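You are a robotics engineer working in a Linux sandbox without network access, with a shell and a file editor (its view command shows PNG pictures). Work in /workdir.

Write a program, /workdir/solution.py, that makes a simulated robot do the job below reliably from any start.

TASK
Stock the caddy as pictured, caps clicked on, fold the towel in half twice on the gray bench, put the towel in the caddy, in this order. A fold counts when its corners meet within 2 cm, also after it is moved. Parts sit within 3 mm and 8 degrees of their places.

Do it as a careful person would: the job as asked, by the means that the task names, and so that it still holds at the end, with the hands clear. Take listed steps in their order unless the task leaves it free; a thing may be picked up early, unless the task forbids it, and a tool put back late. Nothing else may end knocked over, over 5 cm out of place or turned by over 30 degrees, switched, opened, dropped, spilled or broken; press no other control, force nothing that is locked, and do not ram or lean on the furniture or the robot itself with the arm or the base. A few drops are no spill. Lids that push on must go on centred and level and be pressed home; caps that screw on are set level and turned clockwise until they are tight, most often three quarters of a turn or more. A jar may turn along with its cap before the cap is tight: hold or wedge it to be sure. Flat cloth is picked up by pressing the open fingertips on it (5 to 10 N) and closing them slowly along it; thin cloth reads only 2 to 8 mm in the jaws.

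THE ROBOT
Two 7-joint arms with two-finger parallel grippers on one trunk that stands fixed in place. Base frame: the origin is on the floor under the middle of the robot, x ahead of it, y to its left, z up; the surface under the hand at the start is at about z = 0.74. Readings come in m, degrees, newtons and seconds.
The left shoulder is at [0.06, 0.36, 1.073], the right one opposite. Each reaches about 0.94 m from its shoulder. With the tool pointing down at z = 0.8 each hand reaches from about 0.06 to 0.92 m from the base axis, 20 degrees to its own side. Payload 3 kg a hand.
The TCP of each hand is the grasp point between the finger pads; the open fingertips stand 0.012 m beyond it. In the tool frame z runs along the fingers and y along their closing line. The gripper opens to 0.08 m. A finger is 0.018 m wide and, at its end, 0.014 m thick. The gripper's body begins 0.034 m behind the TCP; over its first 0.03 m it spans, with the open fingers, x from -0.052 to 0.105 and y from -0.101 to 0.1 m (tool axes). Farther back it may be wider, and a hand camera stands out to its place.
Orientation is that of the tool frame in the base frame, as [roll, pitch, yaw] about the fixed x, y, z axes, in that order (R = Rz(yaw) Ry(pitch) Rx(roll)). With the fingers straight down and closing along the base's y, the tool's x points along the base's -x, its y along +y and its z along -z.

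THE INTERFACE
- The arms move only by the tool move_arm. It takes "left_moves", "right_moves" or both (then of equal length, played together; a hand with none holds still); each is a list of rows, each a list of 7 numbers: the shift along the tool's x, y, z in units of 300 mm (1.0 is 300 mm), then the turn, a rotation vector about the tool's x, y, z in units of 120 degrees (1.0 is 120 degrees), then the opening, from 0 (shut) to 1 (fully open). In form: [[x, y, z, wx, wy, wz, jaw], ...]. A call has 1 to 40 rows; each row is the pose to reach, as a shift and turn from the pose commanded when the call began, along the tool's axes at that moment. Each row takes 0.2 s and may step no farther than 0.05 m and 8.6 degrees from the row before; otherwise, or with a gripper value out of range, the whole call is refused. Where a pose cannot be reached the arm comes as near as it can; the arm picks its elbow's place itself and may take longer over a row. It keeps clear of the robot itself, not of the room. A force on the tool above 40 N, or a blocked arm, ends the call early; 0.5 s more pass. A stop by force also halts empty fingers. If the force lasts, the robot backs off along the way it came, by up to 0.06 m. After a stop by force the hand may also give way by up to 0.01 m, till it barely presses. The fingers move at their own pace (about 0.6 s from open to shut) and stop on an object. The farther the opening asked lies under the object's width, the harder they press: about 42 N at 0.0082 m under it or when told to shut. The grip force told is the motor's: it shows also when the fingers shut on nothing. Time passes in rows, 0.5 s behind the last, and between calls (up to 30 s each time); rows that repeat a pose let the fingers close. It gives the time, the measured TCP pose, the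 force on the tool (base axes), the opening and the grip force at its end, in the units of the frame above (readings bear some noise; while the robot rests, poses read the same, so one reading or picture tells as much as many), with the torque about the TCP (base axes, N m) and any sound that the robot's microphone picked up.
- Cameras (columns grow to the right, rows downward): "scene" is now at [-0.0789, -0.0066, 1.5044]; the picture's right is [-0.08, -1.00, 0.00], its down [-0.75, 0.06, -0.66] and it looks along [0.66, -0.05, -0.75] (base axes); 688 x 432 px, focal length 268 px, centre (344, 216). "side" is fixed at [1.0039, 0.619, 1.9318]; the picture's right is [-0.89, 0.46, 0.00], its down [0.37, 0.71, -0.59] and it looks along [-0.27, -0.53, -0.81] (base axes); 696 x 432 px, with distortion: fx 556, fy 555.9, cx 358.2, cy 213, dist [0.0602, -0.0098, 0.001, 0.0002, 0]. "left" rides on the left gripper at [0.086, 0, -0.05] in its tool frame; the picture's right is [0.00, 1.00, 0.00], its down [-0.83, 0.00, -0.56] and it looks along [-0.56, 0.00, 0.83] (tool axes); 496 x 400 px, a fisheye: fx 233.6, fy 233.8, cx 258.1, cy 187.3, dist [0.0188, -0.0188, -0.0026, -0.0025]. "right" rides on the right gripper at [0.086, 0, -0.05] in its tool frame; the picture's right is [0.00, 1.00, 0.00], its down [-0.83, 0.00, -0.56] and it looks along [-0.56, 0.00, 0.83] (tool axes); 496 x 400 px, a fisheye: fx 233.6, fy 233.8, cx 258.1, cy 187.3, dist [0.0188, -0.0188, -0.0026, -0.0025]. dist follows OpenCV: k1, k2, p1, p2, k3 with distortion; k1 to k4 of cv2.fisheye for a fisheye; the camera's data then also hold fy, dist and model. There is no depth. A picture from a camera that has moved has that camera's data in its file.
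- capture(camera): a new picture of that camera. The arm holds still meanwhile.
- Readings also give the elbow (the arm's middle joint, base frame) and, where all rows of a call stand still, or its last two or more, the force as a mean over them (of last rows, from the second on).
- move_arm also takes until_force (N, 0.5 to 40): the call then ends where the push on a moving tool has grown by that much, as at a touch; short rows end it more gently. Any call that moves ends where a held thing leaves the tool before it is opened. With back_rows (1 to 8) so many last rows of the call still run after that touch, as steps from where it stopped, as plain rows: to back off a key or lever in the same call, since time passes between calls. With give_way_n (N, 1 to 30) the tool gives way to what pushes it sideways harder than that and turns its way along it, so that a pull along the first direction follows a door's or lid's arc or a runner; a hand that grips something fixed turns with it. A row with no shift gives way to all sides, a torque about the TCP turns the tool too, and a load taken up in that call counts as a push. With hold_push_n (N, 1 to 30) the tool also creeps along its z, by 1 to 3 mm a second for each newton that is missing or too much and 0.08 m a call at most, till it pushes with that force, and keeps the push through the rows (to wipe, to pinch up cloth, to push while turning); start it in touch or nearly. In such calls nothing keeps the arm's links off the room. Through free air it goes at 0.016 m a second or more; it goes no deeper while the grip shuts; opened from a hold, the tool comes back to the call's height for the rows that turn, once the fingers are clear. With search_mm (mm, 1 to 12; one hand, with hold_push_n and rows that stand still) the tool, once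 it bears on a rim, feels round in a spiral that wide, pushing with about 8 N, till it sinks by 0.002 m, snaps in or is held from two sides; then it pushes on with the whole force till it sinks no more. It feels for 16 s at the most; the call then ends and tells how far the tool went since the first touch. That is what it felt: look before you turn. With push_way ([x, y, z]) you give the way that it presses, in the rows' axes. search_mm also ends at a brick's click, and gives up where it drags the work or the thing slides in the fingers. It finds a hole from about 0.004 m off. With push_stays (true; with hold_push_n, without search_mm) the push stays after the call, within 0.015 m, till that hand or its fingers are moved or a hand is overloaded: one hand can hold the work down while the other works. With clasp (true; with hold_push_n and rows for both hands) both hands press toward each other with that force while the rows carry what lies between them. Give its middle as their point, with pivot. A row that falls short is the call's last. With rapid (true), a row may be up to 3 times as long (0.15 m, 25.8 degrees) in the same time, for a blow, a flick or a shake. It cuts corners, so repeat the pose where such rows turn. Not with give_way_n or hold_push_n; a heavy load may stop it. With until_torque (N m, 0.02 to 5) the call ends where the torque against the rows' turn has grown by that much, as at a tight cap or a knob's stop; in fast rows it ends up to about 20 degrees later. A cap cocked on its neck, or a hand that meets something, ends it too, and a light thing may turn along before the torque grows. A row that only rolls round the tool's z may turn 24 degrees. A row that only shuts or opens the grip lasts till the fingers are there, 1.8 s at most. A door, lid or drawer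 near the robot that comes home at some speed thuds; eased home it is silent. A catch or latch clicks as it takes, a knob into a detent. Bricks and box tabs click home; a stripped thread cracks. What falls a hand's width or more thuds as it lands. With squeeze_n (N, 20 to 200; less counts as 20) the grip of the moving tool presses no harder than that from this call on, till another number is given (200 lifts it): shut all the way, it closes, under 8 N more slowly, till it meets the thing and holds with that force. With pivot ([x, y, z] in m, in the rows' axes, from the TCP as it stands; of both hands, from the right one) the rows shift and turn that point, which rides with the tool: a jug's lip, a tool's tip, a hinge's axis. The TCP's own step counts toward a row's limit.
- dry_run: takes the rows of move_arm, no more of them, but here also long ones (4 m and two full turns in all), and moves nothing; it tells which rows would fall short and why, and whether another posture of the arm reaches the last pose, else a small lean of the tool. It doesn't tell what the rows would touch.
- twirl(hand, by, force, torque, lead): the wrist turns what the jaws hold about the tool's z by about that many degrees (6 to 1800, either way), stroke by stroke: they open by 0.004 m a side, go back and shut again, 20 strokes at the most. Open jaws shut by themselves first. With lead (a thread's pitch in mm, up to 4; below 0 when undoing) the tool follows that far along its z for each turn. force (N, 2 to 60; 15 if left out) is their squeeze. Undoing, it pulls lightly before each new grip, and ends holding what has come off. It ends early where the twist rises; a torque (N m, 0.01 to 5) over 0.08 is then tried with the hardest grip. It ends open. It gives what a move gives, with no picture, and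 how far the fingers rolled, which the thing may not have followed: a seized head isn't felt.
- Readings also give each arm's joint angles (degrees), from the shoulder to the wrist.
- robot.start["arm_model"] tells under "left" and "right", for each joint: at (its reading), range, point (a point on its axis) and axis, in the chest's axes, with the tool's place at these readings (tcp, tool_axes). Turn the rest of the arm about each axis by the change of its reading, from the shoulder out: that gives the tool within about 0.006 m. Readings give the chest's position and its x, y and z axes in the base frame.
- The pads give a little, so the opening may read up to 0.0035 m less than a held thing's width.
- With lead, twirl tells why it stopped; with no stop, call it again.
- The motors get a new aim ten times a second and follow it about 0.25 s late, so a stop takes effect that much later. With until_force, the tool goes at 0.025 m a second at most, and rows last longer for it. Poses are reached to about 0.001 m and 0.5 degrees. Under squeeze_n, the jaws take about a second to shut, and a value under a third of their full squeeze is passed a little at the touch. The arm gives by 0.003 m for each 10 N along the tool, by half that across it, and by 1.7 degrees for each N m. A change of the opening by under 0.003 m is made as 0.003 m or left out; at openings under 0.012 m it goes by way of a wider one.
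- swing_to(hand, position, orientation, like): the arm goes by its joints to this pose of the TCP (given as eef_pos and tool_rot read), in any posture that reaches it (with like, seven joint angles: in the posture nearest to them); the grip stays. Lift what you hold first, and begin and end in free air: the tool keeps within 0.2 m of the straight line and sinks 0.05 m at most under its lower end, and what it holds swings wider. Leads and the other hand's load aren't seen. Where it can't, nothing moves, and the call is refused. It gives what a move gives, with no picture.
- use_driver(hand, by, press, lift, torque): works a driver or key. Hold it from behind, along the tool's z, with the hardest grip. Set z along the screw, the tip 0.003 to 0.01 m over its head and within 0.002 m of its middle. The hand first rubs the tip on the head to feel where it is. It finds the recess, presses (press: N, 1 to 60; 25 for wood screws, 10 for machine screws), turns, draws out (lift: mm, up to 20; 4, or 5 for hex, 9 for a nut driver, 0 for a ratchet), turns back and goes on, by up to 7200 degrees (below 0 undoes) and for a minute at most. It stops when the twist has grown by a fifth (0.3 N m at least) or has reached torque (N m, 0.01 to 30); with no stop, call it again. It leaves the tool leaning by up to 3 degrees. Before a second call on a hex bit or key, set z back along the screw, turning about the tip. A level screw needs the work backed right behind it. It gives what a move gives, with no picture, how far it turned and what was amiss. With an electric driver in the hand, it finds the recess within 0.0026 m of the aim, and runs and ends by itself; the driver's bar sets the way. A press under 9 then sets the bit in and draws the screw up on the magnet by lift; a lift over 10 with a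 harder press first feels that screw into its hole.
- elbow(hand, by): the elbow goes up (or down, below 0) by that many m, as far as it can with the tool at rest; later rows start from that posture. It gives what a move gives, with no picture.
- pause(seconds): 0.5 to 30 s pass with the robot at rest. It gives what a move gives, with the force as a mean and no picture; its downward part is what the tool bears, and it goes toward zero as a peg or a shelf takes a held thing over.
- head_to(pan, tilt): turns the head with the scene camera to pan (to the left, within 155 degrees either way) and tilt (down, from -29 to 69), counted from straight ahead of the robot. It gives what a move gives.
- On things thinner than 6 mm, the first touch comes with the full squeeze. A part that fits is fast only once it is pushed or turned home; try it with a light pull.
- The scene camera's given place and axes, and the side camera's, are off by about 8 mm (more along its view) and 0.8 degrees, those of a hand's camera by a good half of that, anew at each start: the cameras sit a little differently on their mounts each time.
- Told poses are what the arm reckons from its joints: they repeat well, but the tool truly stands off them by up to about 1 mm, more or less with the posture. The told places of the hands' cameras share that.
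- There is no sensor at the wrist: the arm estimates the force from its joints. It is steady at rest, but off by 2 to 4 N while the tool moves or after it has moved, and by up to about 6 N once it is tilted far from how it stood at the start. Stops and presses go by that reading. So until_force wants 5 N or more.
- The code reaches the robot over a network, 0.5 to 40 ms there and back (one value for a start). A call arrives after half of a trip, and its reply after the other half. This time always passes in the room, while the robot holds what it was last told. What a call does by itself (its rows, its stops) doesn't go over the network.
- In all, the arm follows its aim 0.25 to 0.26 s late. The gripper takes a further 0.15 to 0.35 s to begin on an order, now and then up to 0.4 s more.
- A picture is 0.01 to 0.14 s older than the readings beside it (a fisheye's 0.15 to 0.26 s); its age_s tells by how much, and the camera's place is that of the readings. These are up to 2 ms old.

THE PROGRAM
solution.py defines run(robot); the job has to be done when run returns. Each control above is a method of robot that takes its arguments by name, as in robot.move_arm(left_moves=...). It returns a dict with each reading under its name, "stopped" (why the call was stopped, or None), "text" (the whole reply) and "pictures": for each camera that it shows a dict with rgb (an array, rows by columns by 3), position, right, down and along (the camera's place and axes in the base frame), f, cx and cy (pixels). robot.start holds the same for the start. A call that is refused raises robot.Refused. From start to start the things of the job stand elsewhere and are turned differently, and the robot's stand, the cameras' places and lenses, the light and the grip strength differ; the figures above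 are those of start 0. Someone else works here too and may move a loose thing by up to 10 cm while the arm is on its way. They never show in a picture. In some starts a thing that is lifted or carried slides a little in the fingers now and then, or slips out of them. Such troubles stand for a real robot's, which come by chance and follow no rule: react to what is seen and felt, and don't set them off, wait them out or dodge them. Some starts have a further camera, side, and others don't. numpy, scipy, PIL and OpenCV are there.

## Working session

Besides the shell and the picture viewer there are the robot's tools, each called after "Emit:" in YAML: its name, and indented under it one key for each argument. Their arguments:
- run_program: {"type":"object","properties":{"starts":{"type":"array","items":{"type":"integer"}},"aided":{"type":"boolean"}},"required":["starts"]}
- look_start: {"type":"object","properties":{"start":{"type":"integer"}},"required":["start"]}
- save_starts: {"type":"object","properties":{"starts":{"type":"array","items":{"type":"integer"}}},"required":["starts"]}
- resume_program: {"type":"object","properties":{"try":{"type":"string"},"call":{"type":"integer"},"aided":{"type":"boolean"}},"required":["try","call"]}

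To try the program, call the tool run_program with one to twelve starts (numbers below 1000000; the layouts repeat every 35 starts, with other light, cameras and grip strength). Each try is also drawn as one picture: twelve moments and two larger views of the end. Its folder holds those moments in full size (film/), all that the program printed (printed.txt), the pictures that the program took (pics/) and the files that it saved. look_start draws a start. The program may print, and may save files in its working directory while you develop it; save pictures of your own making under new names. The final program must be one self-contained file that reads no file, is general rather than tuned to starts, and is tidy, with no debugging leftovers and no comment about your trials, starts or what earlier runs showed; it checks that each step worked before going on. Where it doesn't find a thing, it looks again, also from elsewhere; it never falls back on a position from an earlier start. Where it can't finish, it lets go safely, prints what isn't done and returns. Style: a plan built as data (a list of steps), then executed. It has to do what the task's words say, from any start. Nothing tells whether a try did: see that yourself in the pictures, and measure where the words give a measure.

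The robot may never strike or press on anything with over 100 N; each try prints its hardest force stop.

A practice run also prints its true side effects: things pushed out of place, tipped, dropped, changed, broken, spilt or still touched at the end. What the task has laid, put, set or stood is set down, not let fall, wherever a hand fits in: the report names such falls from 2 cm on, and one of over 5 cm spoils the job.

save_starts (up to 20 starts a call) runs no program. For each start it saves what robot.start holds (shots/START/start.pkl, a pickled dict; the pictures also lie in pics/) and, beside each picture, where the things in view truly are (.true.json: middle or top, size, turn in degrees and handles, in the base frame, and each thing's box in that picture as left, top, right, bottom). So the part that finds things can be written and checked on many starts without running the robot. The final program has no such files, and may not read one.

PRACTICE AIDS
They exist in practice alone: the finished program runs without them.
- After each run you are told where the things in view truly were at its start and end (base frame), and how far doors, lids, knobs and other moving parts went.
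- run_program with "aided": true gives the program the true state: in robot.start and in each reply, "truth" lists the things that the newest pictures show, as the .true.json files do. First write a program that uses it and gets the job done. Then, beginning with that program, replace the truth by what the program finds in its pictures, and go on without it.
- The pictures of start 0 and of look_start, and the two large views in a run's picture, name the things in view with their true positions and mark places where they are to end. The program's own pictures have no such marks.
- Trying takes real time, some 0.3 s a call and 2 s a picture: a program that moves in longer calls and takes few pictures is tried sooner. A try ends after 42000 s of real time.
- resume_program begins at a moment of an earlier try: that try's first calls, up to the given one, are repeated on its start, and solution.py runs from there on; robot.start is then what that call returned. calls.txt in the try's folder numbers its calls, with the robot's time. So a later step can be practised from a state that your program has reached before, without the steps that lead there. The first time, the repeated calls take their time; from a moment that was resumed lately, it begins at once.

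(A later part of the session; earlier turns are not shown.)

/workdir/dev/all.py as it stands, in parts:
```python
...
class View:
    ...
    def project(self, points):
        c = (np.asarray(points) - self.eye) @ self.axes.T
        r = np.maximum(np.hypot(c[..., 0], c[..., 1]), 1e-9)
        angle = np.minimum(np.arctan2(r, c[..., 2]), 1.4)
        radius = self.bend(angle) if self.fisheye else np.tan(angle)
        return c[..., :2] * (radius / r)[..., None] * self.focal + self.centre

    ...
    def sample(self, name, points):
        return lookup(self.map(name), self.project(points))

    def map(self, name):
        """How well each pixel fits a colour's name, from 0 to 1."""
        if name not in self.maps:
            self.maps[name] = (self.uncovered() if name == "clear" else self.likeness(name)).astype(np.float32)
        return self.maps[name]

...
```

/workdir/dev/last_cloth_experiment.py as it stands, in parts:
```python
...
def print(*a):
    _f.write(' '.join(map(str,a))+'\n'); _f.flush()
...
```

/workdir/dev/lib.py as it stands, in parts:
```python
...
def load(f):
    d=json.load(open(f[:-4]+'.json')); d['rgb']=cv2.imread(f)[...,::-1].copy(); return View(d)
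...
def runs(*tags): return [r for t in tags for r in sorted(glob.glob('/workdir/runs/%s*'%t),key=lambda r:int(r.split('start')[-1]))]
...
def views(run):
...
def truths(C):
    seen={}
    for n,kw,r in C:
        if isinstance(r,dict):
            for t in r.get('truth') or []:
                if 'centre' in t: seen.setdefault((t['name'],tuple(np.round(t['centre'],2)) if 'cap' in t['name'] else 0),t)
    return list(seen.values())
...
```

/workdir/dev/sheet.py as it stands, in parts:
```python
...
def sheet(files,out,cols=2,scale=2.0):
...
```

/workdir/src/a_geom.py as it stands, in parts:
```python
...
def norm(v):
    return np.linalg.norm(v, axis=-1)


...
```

```bash
cd /workdir && sed -n 237,300p dev/xcloth.py; echo ......; sed -n 471,660p dev/xcloth.py; cat dev/t_fit.py; tail -40 solution.py
```

```text
def push_pinch(b,H,out,w,F,n=11,end=.003,lag=1):
    "jaws shut while the inner finger stays put"
    S={h:b.cmd[h].copy() for h in H}
    ws=list(np.linspace(w,.012,n+1)[1:])+[0]*4
    sh=[0]*lag+[(w-max(x,end))/2 for x in ws]
    r=b.r.move_arm(**{h+'_moves':b.rows(h,[pose(S[h][:3,3]-out*s,S[h][:3,:3]) for s in sh[:len(ws)]],[x/.08 for x in ws]) for h in H},hold_push_n=F); b.last=r
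    for h in H: b.cmd[h]=b.meas(h); b.jaw[h]=0
    if r['stopped']:
        print('   stop',r['stopped'][:60],[r[h+'_gripper_width'] for h in H])
        r=b.go({h:pose(at(S[h][:3,3]-out*sh[-1],b.cmd[h][2,3]),S[h][:3,:3]) for h in H},n=4,jaw=0,hold_push_n=F)
    print('   ppinch',[(r[h+'_gripper_width'],r[h+'_gripper_force']) for h in H])
def fold2e(b,C,reach=.041,w=.056,F=10,tip=2,k=.7,tilt=10,zend=.772,short=.042,a=17,i0=.02,i1=.018,W=.163,rj=.5,lat=0,iron=.764,pics=True):
    H=('left','right')
    u=unit((C[0]+C[3]-C[1]-C[2])*[1,1,0]); e=np.cross(u,Z); c=C.mean(0)
    A=(C[0]+C[3])/2
    off={'right':-e*i0,'left':-e*(W-i1)}
    R={'right':lean(u,a)@cam(e),'left':lean(u,-a)@cam(-e)}
    ax=np.cross(Z,u); Rt={h:lean(ax,tip)@R[h] for h in H}
    P={h:A+off[h]-u*(reach-w/2) for h in H}
    b.go({'left':pose(at(P['left']-e*.12,.93),cam(-e)),'right':pose(at(P['right']+e*.06-u*.1,.93),cam(e))},jaw=w/.08)
    b.go({h:[pose(at(P[h]+(off[h]+e*W/2)*.3,.84),Rt[h]),pose(at(P[h],.768),Rt[h])] for h in H})
    for h in H: touch(b,h)
    push_pinch(b,H,u,w,F)
    C1=b.towel(); print('   moved',mm((C1-C)@u),mm((C1-C)@e))
    def pair(s,z,t,l=0): return {h:pose(at(c+off[h]+u*s+e*l,z),lean(ax,t)@R[h]) for h in H}
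    def run(K,step=.025): b.go({h:[k[h] for k in K] for h in H},step=step)
    s0=(b.cmd['right'][:3,3]-c)@u; z0=b.cmd['right'][2,3]
    B=(C1[1]+C1[2])/2; s1=(B-c)@u+short; l=(B-c)@e+lat; L=s0-s1
    run([pair(s0-L/2*(1-np.cos(t)),z0+(zend-z0)*t/np.pi+k*L/2*np.sin(t),-tilt*t/np.pi,l*t/np.pi) for t in np.linspace(0,np.pi,17)[1:]],.02)
    gaps2(b,'held',u,e)
    b.go({h:b.cmd[h] for h in H},n=4,jaw=rj)
    run([pair(s1,iron,0,l),pair(s1-.085,iron,0,l)],.008)
    b.go({h:pose(b.cmd[h][:3,3]+Z*.08,R[h]) for h in H},step=.015)
    C=b.towel(); m=C.mean(0)+u*.083-e*.083
    b.go({'left':pose(at(m-e*.2+u*.2,.98),cam(-e))})
    b.go({'right':pose(at(m+e*.0,.90),cam(e))},jaw=1); b.cap('right'); C=gaps2(b,'f2',u,e)
    return C,u,e
def transfer(b,C,u,e,along=.08,reach=.041,w=.056,F=10,tip=2,zc=.79,zend=.775,tilt=10,fw=.025):
    h='right'
    bay=np.array([t for t in b.r.start['truth'] if t['name']=='caddy' and 'centre' in t][0]['centre'])+[.029,0,0]
    E=C.mean(0)+u*along; E=E+e*(max(C@e)-E@e)*.5
    R=lean(np.cross(Z,e),tip)@facing(-e); P=E-e*(reach-w/2)
    b.go({h:[pose(at(P,.86),R),pose(at(P,.772),R)]},jaw=w/.08); touch(b,h)
    push_pinch(b,[h],e,w,F); gaps2(b,'grip',u,e); b.cap(h)
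    p0=b.cmd[h][:3,3].copy(); p3=bay+[0,-.045,0]; Y=np.array([0,1.,0])
    p1=at([bay[0],p0[1]-abs(bay[0]-p0[0]),0],0); K=[]
    for t in np.linspace(0,1,21)[1:]:
        p=(1-t)**2*p0+2*t*(1-t)*p1+t*t*p3; d=unit(((1-t)*(p1-p0)+t*(p3-p1))*[1,1,0])
        z=np.interp(t,[0,.12,.8,1],[p0[2],zc,zc,zend]); K.append(pose(at(p,z),lean(np.cross(Z,d),tilt*min(1,t*4))@facing(-d)))
    b.go({h:K},step=.015); gaps2(b,'in',np.array([1.,0,0]),-Y); b.cap(h)
    b.go({h:pose(b.cmd[h][:3,3]-Y*fw,b.cmd[h][:3,:3])},n=6,jaw=.5,ramp=True)
    b.go({h:[pose(b.cmd[h][:3,3]+Z*.06,facing(Y)),pose(at(bay,.92),facing(Y))]},step=.015); b.go({h:b.cmd[h]},jaw=1); b.cap(h); gaps2(b,'END',np.array([1.,0,0]),-Y,bay)
def shut(b,H,w,F,n=10,to=0):
    ws=list(np.linspace(w,max(to,.012),n+1)[1:])+[to]*(3 if to==0 else 1)
    r=b.r.move_arm(**{h+'_moves':[[0,0,0,0,0,0,x/.08] for x in ws] for h in H},hold_push_n=F); b.last=r
    for h in H: b.cmd[h]=b.meas(h); b.jaw[h]=to/.08
    if r['stopped']:
        print('   stop',r['stopped'][:60],[r[h+'_gripper_width'] for h in H])
        r=b.go({h:b.cmd[h] for h in H},n=4,jaw=to/.08,hold_push_n=F)
    print('   shut',[(r[h+'_gripper_width'],r[h+'_gripper_force']) for h in H])
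def fold2h(b,C,mode='edge',reach=.041,w=.056,F=10,tip=3,roll=32,a=15,ws=.045,Fs=10,sp=.158,t0=10,tilt=10,zend=.78,d0=-.10,d1=.11,fw=.03,pull=0,i0=.018,F1=3,F2=18):
    H=('left','right')
    u=unit((C[0]+C[3]-C[1]-C[2])*[1,1,0]); e=np.cross(u,Z); A=C.mean(0)
    h='right'
......
def slide2(b,C,u,e,un,dy=.27,F=6):
    h='right'; m=C.mean(0)+u*.085-e*.083; bay=bay_of(b); a=wrap(bearing(un)-bearing(u))
    R=cam(e) if a>-45 else cam(-e*0+u)
    b.go({h:[pose(at(m,.85),R),pose(at(m,.785),R)]},jaw=1); touch(b,h)
    b.go({h:b.cmd[h]},n=3,hold_push_n=F)
    b.go({h:pose(at(bay+[0,dy,0],b.cmd[h][2,3]),Rz(a)@R)},n=int(max(10,abs(a)/5)),hold_push_n=F)
    b.up([h],.08,step=.015); u=un; e=np.cross(u,Z); C=gaps2(b,'slid',u,e,bay+[0,dy,0]); return C,u,e
def transfer4(b,C,u,e,dx=0,reach=.046,w=.058,F=10,tip=8,zc=.795,zend=.775,tilt=10,end=.004,sym=False,dy=.27):
    h='right'; bay=bay_of(b); o=np.array([0,-1.,0]); m=bay+[0,dy,0]
    b.go({h:pose(at(m+o*.06+[.03,0,0],.93),facing(-o))}); P=extent(b,h,u,e,.752)
    E=m+[dx,0,0]; E[1]=P[abs(P[:,0]-E[0])<.01,1].min(); print('   edge',mm(E-m),'x',mm([P[:,0].min()-m[0],P[:,0].max()-m[0]]),'y',mm([P[:,1].min()-m[1],P[:,1].max()-m[1]]))
    R=lean(np.cross(Z,o),tip)@facing(-o); P=E-o*(reach-w/2)
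    b.go({h:[pose(at(P,.86),R),pose(at(P,.79),R)]},jaw=w/.08); touch(b,h); print('   touch',b.last[h+'_eef_pos'][2])
    if sym: shut(b,[h],w,F)
    else: push_pinch(b,[h],o,w,F,end=end)
    gaps2(b,'grip',u,e); b.cap(h)
    p0=b.cmd[h][:3,3].copy(); p3=at([p0[0],bay[1]-.085+reach*.7],0); R=lean(np.cross(Z,o),tilt)@facing(-o)
    b.go({h:[pose(at(p0+(p3-p0)*t,z),R) for t,z in((.08,zc),(.85,zc),(1,zend))]},step=.012); gaps2(b,'in',u,e); b.cap(h)
    b.go({h:b.cmd[h]},n=4,jaw=.5)
    b.go({h:[pose(at(p3,.86),facing(-o)),pose(at(bay+[.03,0,0],.93),facing(-o))]},step=.015); b.go({h:b.cmd[h]},jaw=1); b.cap(h); gaps2(b,'END',u,e,bay)

def fold2s(b,C,u,rR=.0485,w=.058,F=10,tip=3,k=.7,tilt=10,zend=.772,short=.042,i0=.08,rj=.75,lat=.004,iron=.761,stroke=.095,skew=.08):
    h='right'; e=np.cross(u,Z); c=C.mean(0); A=(C[0]+C[3])/2; A=A+u*((C[0]-A)@u)
    ax=np.cross(Z,u); R=cam(e); Rt=lean(ax,tip)@R
    P=A-e*i0-u*(rR+skew*(i0-.02)-w/2)
    b.go({'left':pose(at(c-e*.3+u*.1,.98),cam(-e)),h:pose(at(P-u*.05,.93),R)},jaw=w/.08)
    b.go({h:[pose(at(P,.84),Rt),pose(at(P,.77),Rt)]}); touch(b,h); b.cap(h)
    push_pinch(b,[h],u,w,F)
    C1=b.towel(); print('   moved',mm((C1-C)@u),mm((C1-C)@e),'z',mm(C1[:,2]-.74)); b.cap(h)
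    S=b.cmd[h][:3,3].copy(); B=(C1[1]+C1[2])/2; l=(B-A)@e+lat; L=(S-B)@u-short
    def P(s,z,t,l): return pose(at(S-u*s+e*l,z),lean(ax,t)@R)
    z0=S[2]
    b.go({h:[P(L/2*(1-np.cos(t)),z0+(zend-z0)*t/np.pi+k*L/2*np.sin(t),-tilt*t/np.pi,l*t/np.pi) for t in np.linspace(0,np.pi,17)[1:]]},step=.02)
    gaps2(b,'held',u,e); print('   w',b.last[h+'_gripper_width']); b.cap(h)
    b.go({h:b.cmd[h]},n=5,jaw=rj); gaps2(b,'open',u,e)
    b.go({h:[P(L,iron,0,l),P(L+stroke,iron,0,l)]},step=.008)
    b.go({h:pose(b.cmd[h][:3,3]+Z*.08,R)},step=.015)
    C=b.towel(); m=C.mean(0)+u*.083-e*.083
    b.go({h:pose(at(m-e*.03,.92),cam(e))},jaw=1); b.cap(h); C=gaps2(b,'f2',u,e)
    return C,u,e

def fold2g(b,C,u,rR=.0485,rL=.058,w=.058,F=10,tip=3,k=.7,tilt=10,zend=.772,short=.042,aL=22,aR=0,i0=.02,i1=.02,W=.163,rj=.75,lat=.004,zs=.778,stroke=.06,iron=0,one=False,skew=.08,pic=False):
    H=('right',) if one else ('left','right'); e=np.cross(u,Z); c=C.mean(0); A=(C[0]+C[3])/2; A=A+u*((C[0]-A)@u)
    off={'right':-e*i0,'left':-e*(W-i1)}; reach={'right':rR+skew*(i0-.02),'left':rL-skew*(i1-.02)}
    ax=np.cross(Z,u); R={'right':lean(u,aR)@cam(e),'left':lean(u,-aL)@cam(-e)}
    Rt={h:lean(ax,tip)@R[h] for h in H}
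    P={h:A+off[h]-u*(reach[h]-w/2) for h in off}
    b.go({'left':pose(at(P['left']-e*(.22 if one else .12),.93),cam(-e)),'right':pose(at(P['right']+e*.06-u*.1,.93),cam(e))},jaw=w/.08)
    b.go({h:[pose(at(P[h]+(off[h]+e*W/2)*.3,.84),Rt[h]),pose(at(P[h],.77),Rt[h])] for h in H})
    for h in H: touch(b,h)
    push_pinch(b,H,u,w,F)
    C1=b.towel(); print('   moved',mm((C1-C)@u),mm((C1-C)@e),'z',mm(C1[:,2]-.74))
    S={h:b.cmd[h][:3,3].copy() for h in H}
    B=(C1[1]+C1[2])/2; l=(B-A)@e+lat; L=(S['right']-B)@u-short
    def pair(s,z,t,l): return {h:pose(at(S[h]-u*s+e*l,z),lean(ax,t)@R[h]) for h in H}
    def run(K,step=.025): b.go({h:[k[h] for k in K] for h in H},step=step)
    z0=S['right'][2]
    run([pair(L/2*(1-np.cos(t)),z0+(zend-z0)*t/np.pi+k*L/2*np.sin(t),-tilt*t/np.pi,l*t/np.pi) for t in np.linspace(0,np.pi,17)[1:]],.02)
    gaps2(b,'held',u,e); print('   w',[b.last[h+'_gripper_width'] for h in H]); b.cap('right')
    b.go({h:b.cmd[h] for h in H},n=5,jaw=rj)
    run([pair(L+stroke/3,max(zs,zend),-tilt,l),pair(L+stroke,max(zs,zend),-tilt,l)],.008); run([pair(L+stroke,.86,0,l)]); C=gaps2(b,'open',u,e)
    b.go({'left':pose(at(c-e*.3+u*.1,.98),cam(-e))})
    h='right'; m=C.mean(0)+u*.083-e*.083
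    b.go({h:pose(at(m-e*.03,.92),cam(e))},jaw=1); b.cap(h)
    if iron:
        p=C.mean(0)-e*.015
        b.go({h:[pose(at(p+u*.02,.80),cam(e)),pose(at(p+u*.02,iron),cam(e))]},step=.015,jaw=.75); b.go({h:pose(at(p-u*.035,iron),cam(e))},step=.008); b.up([h],.08)
        C=gaps2(b,'iron',u,e)
    return C,u,e

def press(b,p,R,F=10,jaw=0,n=4,drag=None):
    h='right'; b.go({h:[pose(at(p,.83),R),pose(at(p,.785),R)]},jaw=jaw); touch(b,h); b.go({h:b.cmd[h]},n=n,hold_push_n=F)
    if drag is not None: b.go({h:pose(b.cmd[h][:3,3]+drag,R)},step=.008,hold_push_n=F)
    b.up([h],.06,step=.02)
def crease(b,C,u,e):
    P=extent(b,'right',u,e,.752); c=C.mean(0); s=(P-c)@u; t=-(P-c)@e
    return c+u*s[(t>.005)&(t<.04)].max()

def g(b,tag,u,e):
    C=b.towel(); d=lambda i:'%d,%d'%tuple(mm([(C[i]-C[1])@u,(C[i]-C[1])@e]))
    mx=max(np.linalg.norm(C[i]-C[j]) for i,j in itertools.combinations(range(4),2))
    REC.setdefault('l',[]).append('%s[0:%s 3:%s 2:%s z%d,%d M%d]'%(tag,d(0),d(3),d(2),*mm(C[[0,3],2]-C[1,2]),round(mx*1000))); return C
def note(t): REC.setdefault('l',[]).append(t)
def widths(b,H): note('w'+','.join('%.1f'%(b.last[h+'_gripper_width']*1000) for h in H))
def fold2k(b,C,u,rR=.0485,rL=.056,w=.058,F=10,tip=3,k=.7,tilt=10,zend=.772,short=.046,aL=16,i0=.022,i1=.042,W=.163,lat=.004,zR=.764,zL=.774,stroke=.075,wo=.05,sq=200):
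    H=('left','right'); e=np.cross(u,Z); c=C.mean(0); A=(C[0]+C[3])/2; A=A+u*((C[0]-A)@u)
    off={'right':-e*i0,'left':-e*(W-i1)}; reach={'right':rR,'left':rL}
    ax=np.cross(Z,u); R={'right':cam(e),'left':lean(u,-aL)@cam(-e)}
    Rt={h:lean(ax,tip)@R[h] for h in H}
    P={h:A+off[h]-u*(reach[h]-w/2) for h in off}
    b.go({'left':pose(at(P['left']-e*.12,.93),cam(-e)),'right':pose(at(P['right']+e*.06-u*.1,.93),cam(e))},jaw=w/.08,squeeze_n=sq)
    b.go({h:[pose(at(P[h]+(off[h]+e*W/2)*.3,.84),Rt[h]),pose(at(P[h],.77),Rt[h])] for h in H})
    for h in H: touch(b,h)
    push_pinch(b,H,u,w,F); C1=b.towel()
    S={h:b.cmd[h][:3,3].copy() for h in H}
    B=(C1[1]+C1[2])/2; l=(B-A)@e+lat; L=(S['right']-B)@u-short
    def pair(s,z,t,l): return {h:pose(at(S[h]-u*s+e*l,z),lean(ax,t)@R[h]) for h in H}
    def run(K,step=.025): b.go({h:[k[h] for k in K] for h in H},step=step)
    z0=S['right'][2]
    run([pair(L/2*(1-np.cos(t)),z0+(zend-z0)*t/np.pi+k*L/2*np.sin(t),-tilt*t/np.pi,l*t/np.pi) for t in np.linspace(0,np.pi,17)[1:]],.02)
    widths(b,H); g(b,'held',u,e); b.cap('right')
    n=6; zz={'right':zR,'left':zL}
    T={h:[pair(L+wo/2*max(0,i-1)/n,zend,-tilt*(1-i/(n+1)),l)[h] for i in range(1,n+2)]+[pair(L+wo/2+(stroke-wo/2)*t,zend+(zz[h]-zend)*min(1,2*t),0,l)[h] for t in np.linspace(0,1,8)[1:]]+[pair(L+stroke,z,0,l)[h] for z in(.79,.82,.86)] for h in H}
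    J=[wo/.08*min(1,i/n) for i in range(1,len(T['left'])+1)]
    b.last=b.r.move_arm(**{h+'_moves':b.rows(h,T[h],J) for h in H})
    for h in H: b.cmd[h]=b.meas(h); b.jaw[h]=J[-1]
    C=g(b,'open',u,e)
    b.go({'left':pose(at(c-e*.3+u*.1,.98),cam(-e))})
    h='right'; m=C.mean(0)+u*.083-e*.083
    b.go({h:pose(at(m-e*.03,.92),cam(e))},jaw=1); b.cap(h)
    press(b,(C[1]+C[2])/2+u*.018-e*.016,cam(e),F=20,n=10); C=g(b,'flap',u,e)
    return C,u,e
def transfer5(b,C,u,e,dx=0,reach=.046,w=.058,F=10,tip=8,zc=.795,zend=.775,tilt=10,end=.004,sym=False,dy=.27,wo=.04):
    h='right'; bay=bay_of(b); o=np.array([0,-1.,0]); m=bay+[0,dy,0]
    b.go({h:pose(at(m+o*.06+[.06,0,0],.93),facing(-o))}); P=extent(b,h,u,e,.752)
    E=m+[dx,0,0]; E[1]=P[abs(P[:,0]-E[0])<.01,1].min()
    R=lean(np.cross(Z,o),tip)@facing(-o); P=E-o*(reach-w/2)
    b.go({h:[pose(at(P,.86),R),pose(at(P,.785),R)]},jaw=w/.08); touch(b,h)
    if sym: shut(b,[h],w,F)
    else: push_pinch(b,[h],o,w,F,end=end)
    g(b,'grip',u,e); b.cap(h)
    p0=b.cmd[h][:3,3].copy(); p3=at([p0[0],bay[1]-.085+reach*.7],0); R=lean(np.cross(Z,o),tilt)@facing(-o)
    b.go({h:[pose(at(p0+(p3-p0)*t,z),R) for t,z in((.08,zc),(.85,zc),(1,zend))]},step=.012); widths(b,[h])
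    b.go({h:b.cmd[h]},n=4,jaw=wo/.08)
    b.go({h:[pose(at(p3,.86),facing(-o)),pose(at(bay+[.06,0,0],.93),facing(-o))]},step=.015); b.go({h:b.cmd[h]},jaw=1); b.cap(h); g(b,'END',u,e)

def transfer6(b,C,u,e,closed=False,d=.026,F=5,zc=.80,zend=.775,dy=.26,wo=.06,sq=200,curve=.04,tilt=15):
    h='right'; bay=bay_of(b); o=np.array([0,-1.,0])
    un=hd(-135 if closed else 45)
    C,u,e=slide2(b,C,u,e,un,dy=dy); g(b,'slid',u,e); m=bay+[0,dy,0]; R=cam(o)
    b.go({h:pose(at(m-o*.05,.95),R)}); P=extent(b,h,u,e,.747)
    k=P@o; front=P[k>k.max()-.004].mean(0); back=P[k<k.min()+.004].mean(0); sg=-1 if closed else 1
    tip=C[np.argmax(C@o*sg)].copy(); tip[0]=C[:,0].mean(); err=(back if closed else front)-tip; note('err%s'%mm(err[:2]))
    if closed:
        tip=front-err*[0,1,0]; Q=P[abs(k-k.max()+.03)<.004]; tip[0]=(Q[:,0].min()+Q[:,0].max())/2
    P=tip-o*d
    b.go({h:[pose(at(P,.84),R),pose(at(P,.775),R)]},jaw=1,squeeze_n=sq); touch(b,h); note('z%.0f'%(b.last[h+'_eef_pos'][2]*1000-740)); b.cap(h)
    shut(b,[h],.08,F,n=12); g(b,'grip',u,e); b.cap(h)
    p0=b.cmd[h][:3,3].copy(); p2=at(bay+[0,.03,0],0); p3=at(bay+[curve,-.065,0],0); a=np.degrees(np.arctan2(curve,.095))
    T=lambda p,z,a,t:pose(at(p,z),Rz(a)@lean(np.cross(Z,o),t)@R)
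    b.go({h:[T(p0+o*.015,zc,0,tilt),T(p2,zc,a/2,tilt),T(p2+(p3-p2)*.7,zc,a,tilt),T(p3,zend,a,tilt)]},step=.012); widths(b,[h]); g(b,'in',u,e); b.cap(h)
    b.go({h:b.cmd[h]},n=4,jaw=wo/.08)
    b.go({h:[T(p3,.86,a,0),pose(at(bay-o*.05,.95),R)]},step=.015); b.go({h:b.cmd[h]},jaw=1); b.cap(h); C=g(b,'rel',u,e)
    v=(C.mean(0)-p3)*[1,1,0] if closed else -hd(a-90); v=unit(v); mid=(C.mean(0)-v*.118) if closed else C.mean(0)+v*.118
    turn_=45-a if not closed else 45-a
    b.go({h:[pose(at(mid,.84),R),pose(at(mid,.79),R)]},jaw=1); touch(b,h); b.go({h:b.cmd[h]},n=2,hold_push_n=5)
    b.go({h:pose(at(bay,b.cmd[h][2,3]),Rz(turn_)@R)},n=10,hold_push_n=5); b.up([h],.06,step=.015); b.go({h:pose(at(bay-o*.05,.95),R)}); b.cap(h); g(b,'END',u,e)

def transfer7(b,C,u,e,closed=False,d=.004,dx=0,w=.05,F=8,zc=.795,zend=.772,dy=.24,wo=.06,tilt=15):
    h='right'; bay=bay_of(b); o=np.array([0,-1.,0]); dy=dy+.02*closed
    C,u,e=slide2(b,C,u,e,hd(-135 if closed else -90),dy=dy); g(b,'slid',u,e); m=bay+[0,dy,0]; R=cam(o)
    b.go({h:pose(at(m+o*.02,.95),R)}); P=extent(b,h,u,e,.746); k=P@o
    if closed:
        front=P[k>k.max()-.004].mean(0); back=P[k<k.min()+.004].mean(0); err=back[1]-C[:,1].max()
        tip=front-[0,err,0]; Q=P[abs(k-k.max()+.02)<.004]; tip[0]=(Q[:,0].min()+Q[:,0].max())/2
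    else:
        err=P[P[:,0]<C[:,0].mean()+.02,1].max()-C[:,1].max()
        x=C[:,0].mean()+.083+dx; tip=np.array([x,P[abs(P[:,0]-x)<.02,1].min()-err,0])
    note('err%.0f len%.0f'%(err*1000,(tip-C[1])@o*1000)); P=tip-o*d
    b.go({h:[pose(at(P,.84),R),pose(at(P,.785),R)]},jaw=w/.08); touch(b,h); note('z%.0f'%(b.last[h+'_eef_pos'][2]*1000-740)); b.cap(h)
    shut(b,[h],w,F,n=12); g(b,'grip',u,e); b.cap(h)
    p0=b.cmd[h][:3,3].copy(); p2=at([p0[0],bay[1]+.03],0); p3=at([p0[0]+.04*closed,bay[1]-.08],0); a=20*closed
    T=lambda p,z,a,t:pose(at(p,z),Rz(a)@lean(np.cross(Z,o),t)@R)
    b.go({h:[T(p0+o*.015,zc,0,tilt)]},step=.012); g(b,'up',u,e)
    b.go({h:[T((p0+p2)/2,zc,0,tilt)]},step=.012); g(b,'rim',u,e)
    b.go({h:[T(p2,zc,a/2,tilt),T(p2+(p3-p2)*.6,zc,a,tilt),T(p3,zend,a,tilt)]},step=.012); widths(b,[h]); b.cap(h)
    b.go({h:b.cmd[h]},n=4,jaw=wo/.08)
    b.go({h:[T(p3,.86,a,0),pose(at(bay+o*.02,.95),R)]},step=.015); b.go({h:b.cmd[h]},jaw=1); b.cap(h); C=g(b,'rel',u,e)

def run(robot):
    import traceback
    b=Bot(robot)
    try: trial(b,start_no())
    except Exception: print(traceback.format_exc()[-600:])
    print('R',start_no(),' '.join(REC.get('l',[])))
exec(open('/workdir/dev/lib.py').read())
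M=pickle.load(open('dev/mounts2.pkl','rb')); ims=[]
for R in runs('040'):
    V,C=views(R); V=[v.corrected(M[R,v.hand]) for v in V]; T=truths(C); L=[v for v in V if v.hand=='left']; Rr=[v for v in V if v.hand=='right']
    c=np.array([t for t in T if t['name']=='towel'][0]['centre']); fits=[]; t0=time.time(); o=[]
    for name,(kind,col) in NAMES.items():
        B=blobs(col,L[:6],c+[-.21,-.2,0],c+[.25,.6,0],.03 if kind is CAP else .05); F=[hunt(kind,col,L[:6],b) for b in B]
        tr=[t for t in T if t['name']==name]; s=col+':'
        for P,q in F:
            t=min(tr,key=lambda t:norm(P[:3,3]-t['centre'])); e=P[:3,3]-t['centre']
            if norm(e)>.02: s+=' x%.2f'%q; continue
            if kind is CAP: P,ev=hollow_end_down(P,L[:6])
            s+=' [%.2f %s t%.0f/%d%s]'%(q,mm(e),tilt_of(P),t['tilt'],' ev%.1f'%ev if kind is CAP else ''); fits.append((kind.shape,P))
        o.append(s.replace(', ',','))
    print(R[-3:],'%.1fs'%(time.time()-t0),*o); t0=time.time(); o=[]
    for name,kind,col,W,near,span in(('care goods board',BOARD,'wood',L[:3],c+[0,.32,0],.1),('towel tub',TUB,'blue',L[:3],c+[.15,.48,0],.16),('caddy',CADDY,'white',Rr[3:6],c+[0,-.33,0],.06)):
        P,q=hunt(kind,col,W,near,span); tr=[t for t in T if t['name']==name]; fits.append((kind.shape,P))
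        o.append('%s %.2f %s'%(kind.name,q,(mm(P[:3,3]-tr[0]['centre']),round(wrap(bearing(P[:3,0])-tr[0]['yaw']-90,180),1)) if tr else '?'))
    print('     %.1fs'%(time.time()-t0),*o)
    ims.append(draw(L[1],fits,1))
sheet(ims,'dev/a.png',3,1.3)
    r=dict(r)
    if r.get('pictures'): r['pictures']={k:{**{a:b for a,b in p.items() if a!='rgb'},'png':cv2.imencode('.png',np.asarray(p['rgb']))[1]} for k,p in r['pictures'].items()}
    return r
class Spy:
    def __init__(s,robot):
        s.r=robot; s.start=robot.start; s.Refused=robot.Refused; s.calls=[('start',{},_strip(robot.start))]; s.truth=robot.start.get('truth')
    def __getattr__(s,name):
        def f(**kw):
            try: r=getattr(s.r,name)(**kw)
            except s.Refused as e:
                s.calls.append((name,kw,str(e))); log('  #%d REFUSED'%(len(s.calls)-1),name,str(e)[:200]); raise
            s.calls.append((name,kw,_strip(r)))
            if r.get('truth'): s.truth=r['truth']
            ex=[l for l in r['text'].split('\n') if l and not l.startswith(('time','left_','right_','chest','head','truth')) and 'joints allow' not in l] if name not in('capture',) else []
            if ex: log('  #%d t%.0f'%(len(s.calls)-1,r.get('time',0)),name,' | '.join(ex)[:260])
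            return r
        return f
    def save(s): pickle.dump(s.calls,open('calls.pkl','wb'))
def trial(r):
    b=Body(r)
    T=r.capture(camera='scene')['truth']
    c=np.array([t for t in T if t['name']=='towel'][0]['centre'])
    S=[((-.04,.31),(-.04,-.03),0,10,.29),((-.04,.31),(-.02,-.03),90,10,.29),((-.04,.29),(0,-.05),175,15,.29),
       ((-.06,.12),(-.08,-.25),170,0,.23),((.0,.10),(0,-.25),85,20,.24),((-.08,.14),(-.08,-.25),0,0,.23)]
    for l,q,yaw,tilt,d in S:
        b.travel({h:b.gaze(h,c+[*p,0],down(-SIDE[h]*yaw,tilt),d) for h,p in zip(HANDS,(l,q))})
        for h in HANDS: b.look(h)
    b.travel({'right':b.gaze('right',c+[-.14,-.33,.024],down(20,15),.15)}); b.look('right')
    G={(t['name'],tuple(t['centre'])):t for cl in r.calls if isinstance(cl[2],dict) for t in cl[2].get('truth') or [] if 'centre' in t}
    caps=[np.array(k[1]) for k in G if 'cap' in k[0]][:2]
    for yaw in (0,-120):
      for k,p in enumerate(caps):
        b.travel({'left':b.gaze('left',p,down(yaw,-12),.20)},.87); b.look('left')
    p=np.array([k[1] for k in G if ('polish','cleaner')[start_no()%2] in k[0]][0])
    b.travel({'left':b.gaze('left',at_height(p,.76),down(-100,5),.19)},.87); b.look('left')
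def run(robot):
    spy=Spy(robot); t=time.process_time()
    try: trial(spy)
    except Exception: log(traceback.format_exc()[-900:])
    log('END calls',len(spy.calls),'cpu %.0f'%(time.process_time()-t)); spy.save()
```

View /workdir/start0/pics/000_scene.png

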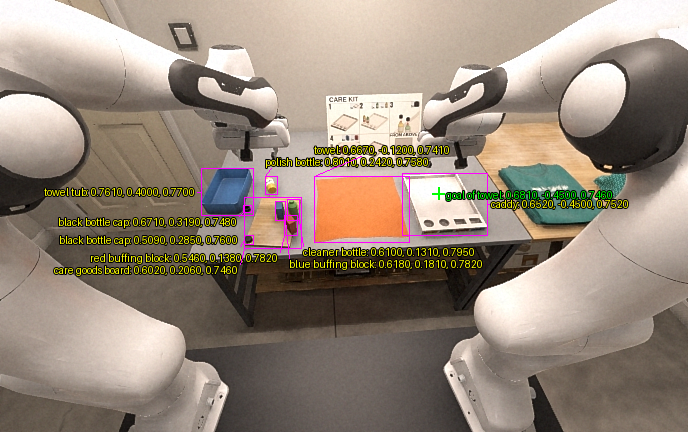

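```bash
cd /workdir && cat dev/listing2.py; python dev/listing2.py $(seq 0 34) | cut -c1-330; ls shots/0; python - <<'E'
import json
d=json.load(open('/workdir/shots/0/pics/000_scene.true.json')) if __import__('os').path.exists('/workdir/shots/0/pics/000_scene.true.json') else None
print(d)
E
```

```text
import json,glob,sys,pickle
import numpy as np
for s in map(int,sys.argv[1:]):
    seen={}
    d=pickle.load(open(f'shots/{s}/start.pkl','rb'))
    for f in sorted(glob.glob(f'shots/{s}/pics/*.true.json')):
        for t in json.load(open(f))['things']:
            k=(t['name'],tuple(t.get('centre',t.get('top'))))
            seen[k]=t
    out=[]
    tw=[t for k,t in seen.items() if t['name']=='towel'][0]
    c=np.array(tw['centre'])
    out.append(f"{s} {'S' if 'side' in d['pictures'] else '-'} towel{c[:2]}")
    for k,t in sorted(seen.items()):
        n=t['name']
        if n in('towel','gray bench') or 'top' in t: continue
        p=np.array(t['centre'])
        nm={'black bottle cap':'cap','care goods board':'board','care kit leaflet':'leaf'}.get(n,n.split()[0] if n!='towel tub' else 'tub')
        out.append(f"{nm}({(p[0]-c[0])*1000:.0f},{(p[1]-c[1])*1000:.0f},{p[2]*1000-740:.0f};{t['yaw']:.0f},{t['tilt']})")
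    print(' '.join(out))
0 S towel[ 0.667 -0.12 ] cap(-158,405,20;79,0) cap(4,439,8;-152,180) blue(-49,301,42;1,0) caddy(-15,-330,12;-90,0) board(-65,326,6;-98,0) cleaner(-57,251,55;74,0) polish(134,362,18;-72,90) red(-121,258,42;-149,0) tub(94,520,30;-94,0)
1 S towel[ 0.517 -0.221] cap(-174,321,8;22,0) cap(-14,281,20;71,0) blue(-99,180,14;-171,88) caddy(-15,-329,12;-90,0) board(-40,321,6;-90,0) cleaner(152,264,18;89,90) polish(75,359,55;46,0) red(-22,188,13;-175,88) tub(133,504,30;-81,0)
2 S towel[ 0.567 -0.17 ] cap(-156,227,8;-31,0) cap(71,226,8;-152,0) blue(72,376,42;-40,0) caddy(-15,-330,12;-90,0) board(-40,320,6;-90,0) cleaner(-102,263,55;-19,0) polish(-25,373,55;128,0) red(-130,373,42;6,0) tub(242,503,30;-80,0)
3 S towel[ 0.667 -0.171] cap(-99,373,20;64,0) cap(33,227,8;-60,0) blue(-22,268,42;153,0) caddy(-15,-329,12;-90,0) board(-40,321,6;-90,0) cleaner(142,332,18;-90,90) polish(15,462,18;-155,90) red(-3,331,42;-169,0) tub(153,533,30;-89,0)
4 S towel[ 0.567 -0.22 ] cap(-173,412,8;-125,0) cap(-119,414,8;-67,0) blue(93,415,30;-91,0) caddy(-15,-330,12;-90,0) board(-40,320,6;-90,0) cleaner(74,293,55;-121,0) polish(-90,328,55;-7,0) red(-66,250,42;31,0)
5 S towel[ 0.567 -0.17 ] cap(-155,329,20;133,0) cap(-26,276,20;161,0) blue(101,390,12;91,90) caddy(-15,-330,12;-90,0) board(-52,318,6;-88,0) cleaner(134,282,18;-89,90) polish(-4,473,18;2,90) red(-92,187,13;2,88) tub(272,462,30;-114,0)
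6 S towel[ 0.517 -0.22 ] cap(-151,323,20;134,0) cap(-149,413,13;-4,90) blue(-72,313,42;37,0) caddy(-15,-330,12;-90,0) board(-46,321,6;-90,0) cleaner(85,465,18;-10,90) polish(15,382,55;10,0) red(-164,264,42;90,0) tub(248,502,30;-92,0)
7 S towel[ 0.617 -0.121] cap(-139,445,8;108,180) cap(-88,323,20;133,0) blue(76,271,42;30,0) caddy(-15,-329,12;-90,0) board(-34,326,6;-84,0) cleaner(-111,163,19;-174,89) polish(148,350,18;-84,90) red(-70,399,42;-12,0)
8 S towel[ 0.467 -0.17 ] cap(-159,299,20;24,0) cap(-114,413,8;-16,0) blue(132,305,20;23,90) caddy(-15,-330,12;-90,0) board(-49,325,6;-82,0) leaf(343,69,133;-72,0) cleaner(-19,369,55;134,0) polish(113,380,18;78,90) red(-68,314,42;-96,0) tub(256,463,30;-99,0)
9 S towel[ 0.567 -0.17 ] cap(-159,373,20;-133,0) cap(-104,196,8;7,180) blue(-61,300,42;61,0) caddy(-15,-330,12;-90,0) board(-40,320,6;-90,0) cleaner(144,293,18;-91,90) polish(39,159,19;-1,89) red(-60,398,42;-15,0) tub(156,501,30;-84,0)
10 S towel[ 0.567 -0.17 ] cap(-203,363,8;-43,180) cap(-141,234,8;-146,0) blue(-82,382,42;-113,0) caddy(-15,-330,12;-90,0) board(-38,321,6;-94,0) leaf(345,31,133;-84,0) cleaner(64,275,55;-117,0) polish(152,339,18;-97,90) red(-6,369,42;172,0) tub(196,515,30;-85,0)
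11 S towel[ 0.617 -0.121] cap(-115,246,20;39,0) cap(48,286,20;-170,0) blue(-107,323,42;-157,0) caddy(-15,-329,12;-90,0) board(-40,321,6;-90,0) cleaner(22,470,18;179,90) polish(52,160,19;180,89) red(-59,391,42;86,0)
12 S towel[ 0.517 -0.27 ] cap(-68,330,20;0,0) cap(56,253,20;101,0) blue(17,211,12;-153,90) caddy(-15,-330,12;-90,0) board(-43,329,6;-89,0) cleaner(20,350,55;-91,0) polish(147,356,18;93,90) red(34,451,12;-173,90) tub(248,454,30;-94,0)
13 S towel[ 0.467 -0.12 ] cap(-139,265,20;169,0) cap(-32,322,20;160,0) blue(-70,257,42;156,0) caddy(-15,-330,12;-90,0) board(-39,310,6;-97,0) leaf(324,-80,133;-93,0) cleaner(7,256,55;110,0) polish(46,340,55;-97,0) red(12,426,12;144,90) tub(152,504,30;-98,0)
14 S towel[ 0.567 -0.17 ] cap(-183,396,13;-98,90) cap(-165,317,20;61,0) blue(-26,268,42;-124,0) caddy(-15,-330,12;-90,0) board(-47,345,6;-96,0) cleaner(53,412,55;-33,0) polish(-35,387,55;83,0) red(-55,336,42;-172,0)
15 S towel[ 0.617 -0.121] cap(-146,342,20;92,0) cap(-100,393,20;113,0) blue(118,280,12;38,90) caddy(-15,-329,12;-90,0) board(-40,340,6;-94,0) cleaner(-122,279,55;26,0) polish(7,259,55;-124,0) red(43,371,42;-178,0)
16 S towel[ 0.517 -0.22 ] cap(-169,227,8;-6,0) cap(-149,415,13;5,90) blue(11,340,42;103,0) caddy(-15,-330,12;-90,0) board(-39,316,6;-88,0) cleaner(15,274,55;-122,0) polish(68,348,55;-67,0) red(139,265,12;85,90) tub(68,516,30;-91,0)
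17 S towel[ 0.517 -0.12 ] cap(-128,381,20;54,0) cap(-127,220,13;-4,90) blue(-5,293,42;-78,0) caddy(-15,-330,12;-90,0) board(-40,320,6;-90,0) leaf(362,59,133;-81,0) cleaner(63,244,55;169,0) polish(73,371,55;155,0) red(-86,295,42;-173,0) tub(129,534,30;-90,0)
18 S towel[ 0.467 -0.12 ] cap(-177,331,13;88,90) cap(38,288,20;138,0) blue(-35,397,42;131,0) caddy(-15,-330,12;-90,0) board(-40,320,6;-90,0) leaf(367,-74,133;-97,0) cleaner(-95,157,19;-179,89) polish(156,377,18;-90,90) red(-8,336,42;16,0) tub(186,527,30;-87,0)
19 S towel[ 0.567 -0.22 ] cap(-155,307,20;22,0) cap(-116,274,20;113,0) blue(-1,286,42;-96,0) caddy(-15,-330,12;-90,0) board(-42,298,6;-71,0) cleaner(79,311,55;28,0) polish(-109,354,55;104,0) red(-28,436,12;-174,90) tub(179,518,30;-98,0)
20 S towel[ 0.567 -0.07 ] cap(-139,250,20;-155,0) cap(-103,334,20;-95,0) blue(-62,263,42;-127,0) caddy(-15,-330,12;-90,0) board(-44,314,6;-94,0) cleaner(-1,255,55;-50,0) polish(5,380,55;170,0) red(55,357,42;-108,0) tub(249,477,30;-100,0)
21 S towel[ 0.517 -0.071] cap(-137,385,20;120,0) cap(38,414,20;122,0) blue(-107,331,42;111,0) caddy(-15,-329,12;-90,0) board(-45,329,6;-81,0) leaf(338,-34,133;-97,0) cleaner(9,298,55;-155,0) polish(-61,356,55;-171,0) red(118,357,12;112,90) tub(250,486,30;-107,0)
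22 S towel[ 0.467 -0.27 ] cap(-36,238,8;-163,0) cap(-14,286,20;-100,0) blue(-60,195,13;34,88) caddy(-15,-330,12;-90,0) board(-74,328,6;-84,0) leaf(374,-6,133;-82,0) cleaner(42,295,55;-60,0) polish(-152,371,55;27,0) red(-148,252,42;-61,0) tub(202,483,30;-99,0)
23 S towel[ 0.567 -0.27 ] cap(-82,232,14;-169,35) cap(10,316,20;-121,0) blue(-102,448,12;171,90) caddy(-15,-330,12;-90,0) board(-54,326,6;-85,0) cleaner(122,300,18;95,90) polish(55,403,55;-174,0) red(-102,325,42;-6,0)
24 S towel[ 0.517 -0.27 ] cap(-172,246,14;49,33) cap(96,353,13;-94,90) blue(-118,316,42;-11,0) caddy(-15,-330,12;-90,0) board(-40,320,6;-90,0) cleaner(-98,251,55;136,0) polish(-16,168,19;171,89) red(7,336,42;-49,0) tub(277,461,30;-64,0)
25 S towel[ 0.567 -0.27 ] cap(-172,298,14;76,34) cap(32,440,8;3,180) blue(-117,300,42;157,0) caddy(-15,-330,12;-90,0) board(-40,320,6;-90,0) leaf(327,-2,133;-106,0) cleaner(-2,296,55;-80,0) polish(40,360,55;-90,0) red(-80,393,42;-176,0) tub(232,456,30;-102,0)
26 S towel[ 0.567 -0.221] cap(-178,339,13;79,90) cap(28,243,20;-41,0) blue(-118,190,13;-163,88) caddy(-15,-329,12;-90,0) board(-40,321,6;-90,0) cleaner(-108,289,55;175,0) polish(60,301,55;-104,0) red(-6,349,42;100,0)
27 S towel[ 0.567 -0.22 ] cap(-138,426,13;-176,89) cap(54,379,20;-16,0) blue(-7,362,42;55,0) caddy(-15,-330,12;-90,0) board(-52,323,6;-95,0) cleaner(6,255,55;-142,0) polish(-147,298,55;-152,0) red(103,279,12;-92,90)
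28 S towel[ 0.467 -0.17 ] cap(-145,352,20;58,0) cap(36,247,20;57,0) blue(-110,288,42;171,0) caddy(-15,-330,12;-90,0) board(-44,317,6;-90,0) leaf(343,-81,133;-95,0) cleaner(-118,470,18;-2,90) polish(26,395,55;37,0) red(-64,374,42;116,0)
29 S towel[ 0.667 -0.07 ] cap(-138,393,20;-172,0) cap(13,260,20;-102,0) blue(-136,339,42;-130,0) caddy(-15,-330,12;-90,0) board(-37,332,6;-86,0) cleaner(-137,163,19;3,89) polish(22,360,55;-119,0) red(130,399,20;-94,90)
30 S towel[ 0.517 -0.071] cap(-118,415,8;-92,0) cap(-106,213,8;169,180) blue(33,391,42;-158,0) caddy(-15,-329,12;-90,0) board(-32,324,6;-89,0) leaf(329,-88,133;-71,0) cleaner(86,168,19;4,89) polish(-100,322,55;153,0) red(16,279,42;168,0) tub(167,517,30;-100,0)
31 S towel[ 0.517 -0.221] cap(-88,327,20;62,0) cap(94,351,8;163,0) blue(-36,254,42;56,0) caddy(-15,-329,12;-90,0) board(-40,321,6;-90,0) cleaner(142,277,18;90,90) polish(44,383,55;77,0) red(-150,263,42;-5,0) tub(36,497,30;-88,0)
32 S towel[ 0.467 -0.22 ] cap(-166,396,14;-78,38) cap(-8,225,14;8,33) blue(-108,360,42;-153,0) caddy(-15,-330,12;-90,0) board(-48,329,6;-104,0) cleaner(119,268,18;-104,90) polish(-39,352,55;167,0) red(-27,459,20;-104,90) tub(243,464,30;-114,0)
33 S towel[ 0.467 -0.07 ] cap(-144,395,20;-134,0) cap(36,323,20;178,0) blue(-8,257,42;35,0) caddy(-15,-330,12;-90,0) board(-38,324,6;-87,0) leaf(323,18,133;-79,0) cleaner(84,260,55;-6,0) polish(157,326,18;-86,90) red(-75,351,42;66,0) tub(93,501,30;-92,0)
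34 S towel[ 0.667 -0.17 ] cap(-146,443,8;-79,180) cap(26,303,20;55,0) blue(-55,181,14;-177,88) caddy(-15,-330,12;-90,0) board(-54,321,6;-88,0) cleaner(15,171,19;-9,89) polish(44,367,55;30,0) red(-49,299,42;85,0) tub(191,515,30;-82,0)
pics
start.pkl
{'time_s': 0.0, 'things': [{'name': 'polish bottle', 'centre': [0.801, 0.242, 0.758], 'size': [0.036, 0.036, 0.087], 'yaw': -72.0, 'tilt': 90, 'foot_top_z': [0.734, 0.782], 'box': [265, 176, 277, 194]}, {'name': 'cleaner bottle', 'centre': [0.61, 0.131, 0.795], 'size': [0.036, 0.036, 0.087], 'yaw': 74.0, 'tilt': 0, 'foot_top_z': [0.752, 0.839], 'box': [287, 199, 299, 220]}, {'name': 'red buffing block', 'centre': [0.546, 0.138, 0.782], 'size': [0.04, 0.025, 0.06], 'yaw': -149.0, 'tilt': 0, 'foot_top_z': [0.752, 0.812], 'box': [284, 215, 297, 235]}, {'name': 'blue buffing block', 'centre': [0.618, 0.181, 0.782], 'size': [0.04, 0.025, 0.06], 'yaw': 1.0, 'tilt': 0, 'foot_top_z': [0.752, 0.812], 'box': [275, 201, 285, 220]}, {'name': 'black bottle cap', 'centre': [0.671, 0.319, 0.748], 'size': [0.026, 0.026, 0.016], 'yaw': -152.0, 'tilt': 180, 'foot_top_z': [0.74, 0.756], 'box': [243, 205, 251, 212]}, {'name': 'black bottle cap', 'centre': [0.509, 0.285, 0.76], 'size': [0.026, 0.026, 0.016], 'yaw': 79.0, 'tilt': 0, 'foot_top_z': [0.752, 0.768], 'box': [244, 235, 253, 244]}, {'name': 'towel', 'centre': [0.667, -0.12, 0.741], 'corners': [[0.493, 0.059, 0.741], [0.492, -0.283, 0.741], [0.833, -0.293, 0.741], [0.834, 0.051, 0.741]], 'top_z': 0.742, 'own_corners': [[0.493, 0.059, 0.741], [0.492, -0.283, 0.741], [0.833, -0.293, 0.741], [0.834, 0.051, 0.741]], 'lies_open': 1.0, 'box': [314, 176, 409, 242]}, {'name': 'gray bench', 'top': [0.847, -0.12, 0.74], 'size': [1.2, 0.79], 'yaw': 90.0}, {'name': 'caddy', 'top': [0.681, -0.45, 0.746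], 'size': [0.224, 0.236], 'yaw': -90.0}, {'name': 'caddy', 'centre': [0.652, -0.45, 0.752], 'size': [0.24, 0.31, 0.024], 'yaw': -90.0, 'tilt': 0, 'foot_top_z': [0.74, 0.764], 'box': [402, 173, 487, 235]}, {'name': 'care goods board', 'centre': [0.602, 0.206, 0.746], 'size': [0.16, 0.24, 0.012], 'yaw': -98.0, 'tilt': 0, 'foot_top_z': [0.74, 0.752], 'box': [244, 197, 301, 248]}, {'name': 'towel tub', 'centre': [0.761, 0.4, 0.77], 'size': [0.14, 0.22, 0.06], 'yaw': -94.0, 'tilt': 0, 'foot_top_z': [0.74, 0.8], 'box': [201, 168, 253, 215]}]}
```

```bash
cd /workdir && cat dev/t_kin.py; cat dev/sheet.py; ls runs | tail -8; ls runs/040_start0* 2>/dev/null | head -20
```

```text
import sys,pickle,time; sys.path.insert(0,'/workdir/src')
from a_geom import *
np.set_printoptions(precision=3,suppress=True,linewidth=200)
d=pickle.load(open('/workdir/shots/21/start.pkl','rb'))
A={h:Arm(d,h) for h in HANDS}
def caps(h,q):
    R,p,ax,pt=A[h].forward(q[None]); R,p,ax,pt=R[0],p[0],ax[0],pt[0]
    f=ax[4]*np.sign(ax[4]@(pt[4]-pt[3])); w=pt[4]; a6=ax[5]; z=R[:,2]
    T=lambda v:p+R@np.array(v)
    return [('upper',pt[0],pt[3],.07),('elbow',pt[3]-.06*ax[3],pt[3]+.06*ax[3],.06),('fore',w-.33*f,w-.21*f,.06),('fore2',w-.2*f+.07*a6,w+.085*a6,.045),
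      ('w6',w+.06*a6,w-.01*a6,.055),('w7',p-.25*z,p-.13*z,.048),('w67',w,p-.207*z,.045),('hand',T([0,-.07,-.065]),T([0,.07,-.065]),.033),('cam',T([0,0,-.06]),T([.085,0,-.055]),.02)]
def segd(a,b,c,e):
    s=np.linspace(0,1,12)[:,None]; P=a+(b-a)*s; Q=c+(e-c)*s
    return norm(P[:,None]-Q[None]).min()
def gap(ql,qr):
    return min((round(segd(a,b,c,e)-r-s,3),n,m) for n,a,b,r in caps('left',ql) for m,c,e,s in caps('right',qr))
if __name__=='__main__':
    print('016/55',gap(np.radians([60.3,34,-10.5,125.9,-15.6,14.1,67.7]),np.radians([24.9,37.2,5,113.5,4.2,40.2,-154.7])))
    print('016/125',gap(np.radians([5.9,56.7,39.8,93.3,-32.4,53.4,-122.5]),np.radians([26.7,26.7,4.9,139.4,-63.5,8.8,93.0])))
    print('016/90',gap(np.radians([-92.2,-40.3,148.1,125.3,34.4,16.3,31.1]),np.radians([21.8,37.3,8.4,113.7,1.0,40.0,-152.1])))
    for tx,ty in[(.467,-.07),(.467,-.27),(.567,-.07),(.567,-.27),(.667,-.07),(.667,-.17)]:
      for name,ang in[('far=right',0),('far=left',180),('side',90),('45 farR',45),('45 farL',135)]:
        o=[]
        for off in(-.13,.13):
          for z in(.755,.88):
            e=heading(-ang) # from left hand to right hand
            if ang==180: e=-X
            c=np.array([tx-.05,ty,z])+np.cross(Z,e)*off
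            a=18; s=.125
            TL=pose(c-e*s/2,turn(np.cross(Z,e),-a)@down(bearing(e))); TR=pose(c+e*s/2,turn(np.cross(Z,e),a)@down(bearing(-e)))
            ql,rl=A['left'].solve(TL); qr,rr=A['right'].solve(TR)
            o.append((gap(ql[0],qr[0]),int(rl[0]),int(rr[0])))
        print(tx,ty,name,min(x[0] for x in o),min(x[1] for x in o),min(x[2] for x in o))
import sys,cv2,numpy as np
def sheet(files,out,cols=2,scale=2.0):
    ims=[]
    for f in files:
        im=cv2.imread(f) if isinstance(f,str) else f
        im=cv2.resize(im,None,fx=scale,fy=scale,interpolation=cv2.INTER_CUBIC)
        if isinstance(f,str): cv2.putText(im,f.split('/')[-1],(5,15),0,.5,(0,255,255),1)
        ims.append(im)
    h=max(i.shape[0] for i in ims); w=max(i.shape[1] for i in ims)
    rows=(len(ims)+cols-1)//cols
    W=np.zeros((rows*h,cols*w,3),np.uint8)
    for k,i in enumerate(ims): W[(k//cols)*h:(k//cols)*h+i.shape[0],(k%cols)*w:(k%cols)*w+i.shape[1]]=i
    cv2.imwrite(out,W)
if __name__=='__main__':
    sheet(sys.argv[4:],sys.argv[1],int(sys.argv[2]),float(sys.argv[3]))
039_start70
039_start77
040_start102
040_start104
040_start79
040_start94
040_start95
040_start99
```

```bash
cd /workdir && python - <<'E'
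exec(open('/workdir/dev/lib.py').read())
ims=[]
for R in runs('040')[:4]:
    V,C=views(R); T=truths(C); L=[v for v in V if v.hand=='left']
    for name in ('red buffing block','blue buffing block','polish bottle'):
        t=[t for t in T if t['name']==name][0]; p=np.array(t['centre'])
        W=sorted([v for v in L if v.sample('clear',p)>.5],key=lambda v:norm(v.eye-p))[:2]
        for v in W:
            c=v.project(p); im=cv2.getRectSubPix((v.rgb[...,::-1]*255).astype(np.uint8),(110,110),tuple(map(float,c))); ims.append(im)
sheet(ims,'dev/a.png',6,2.2)
E
```

```text
(no output)
```

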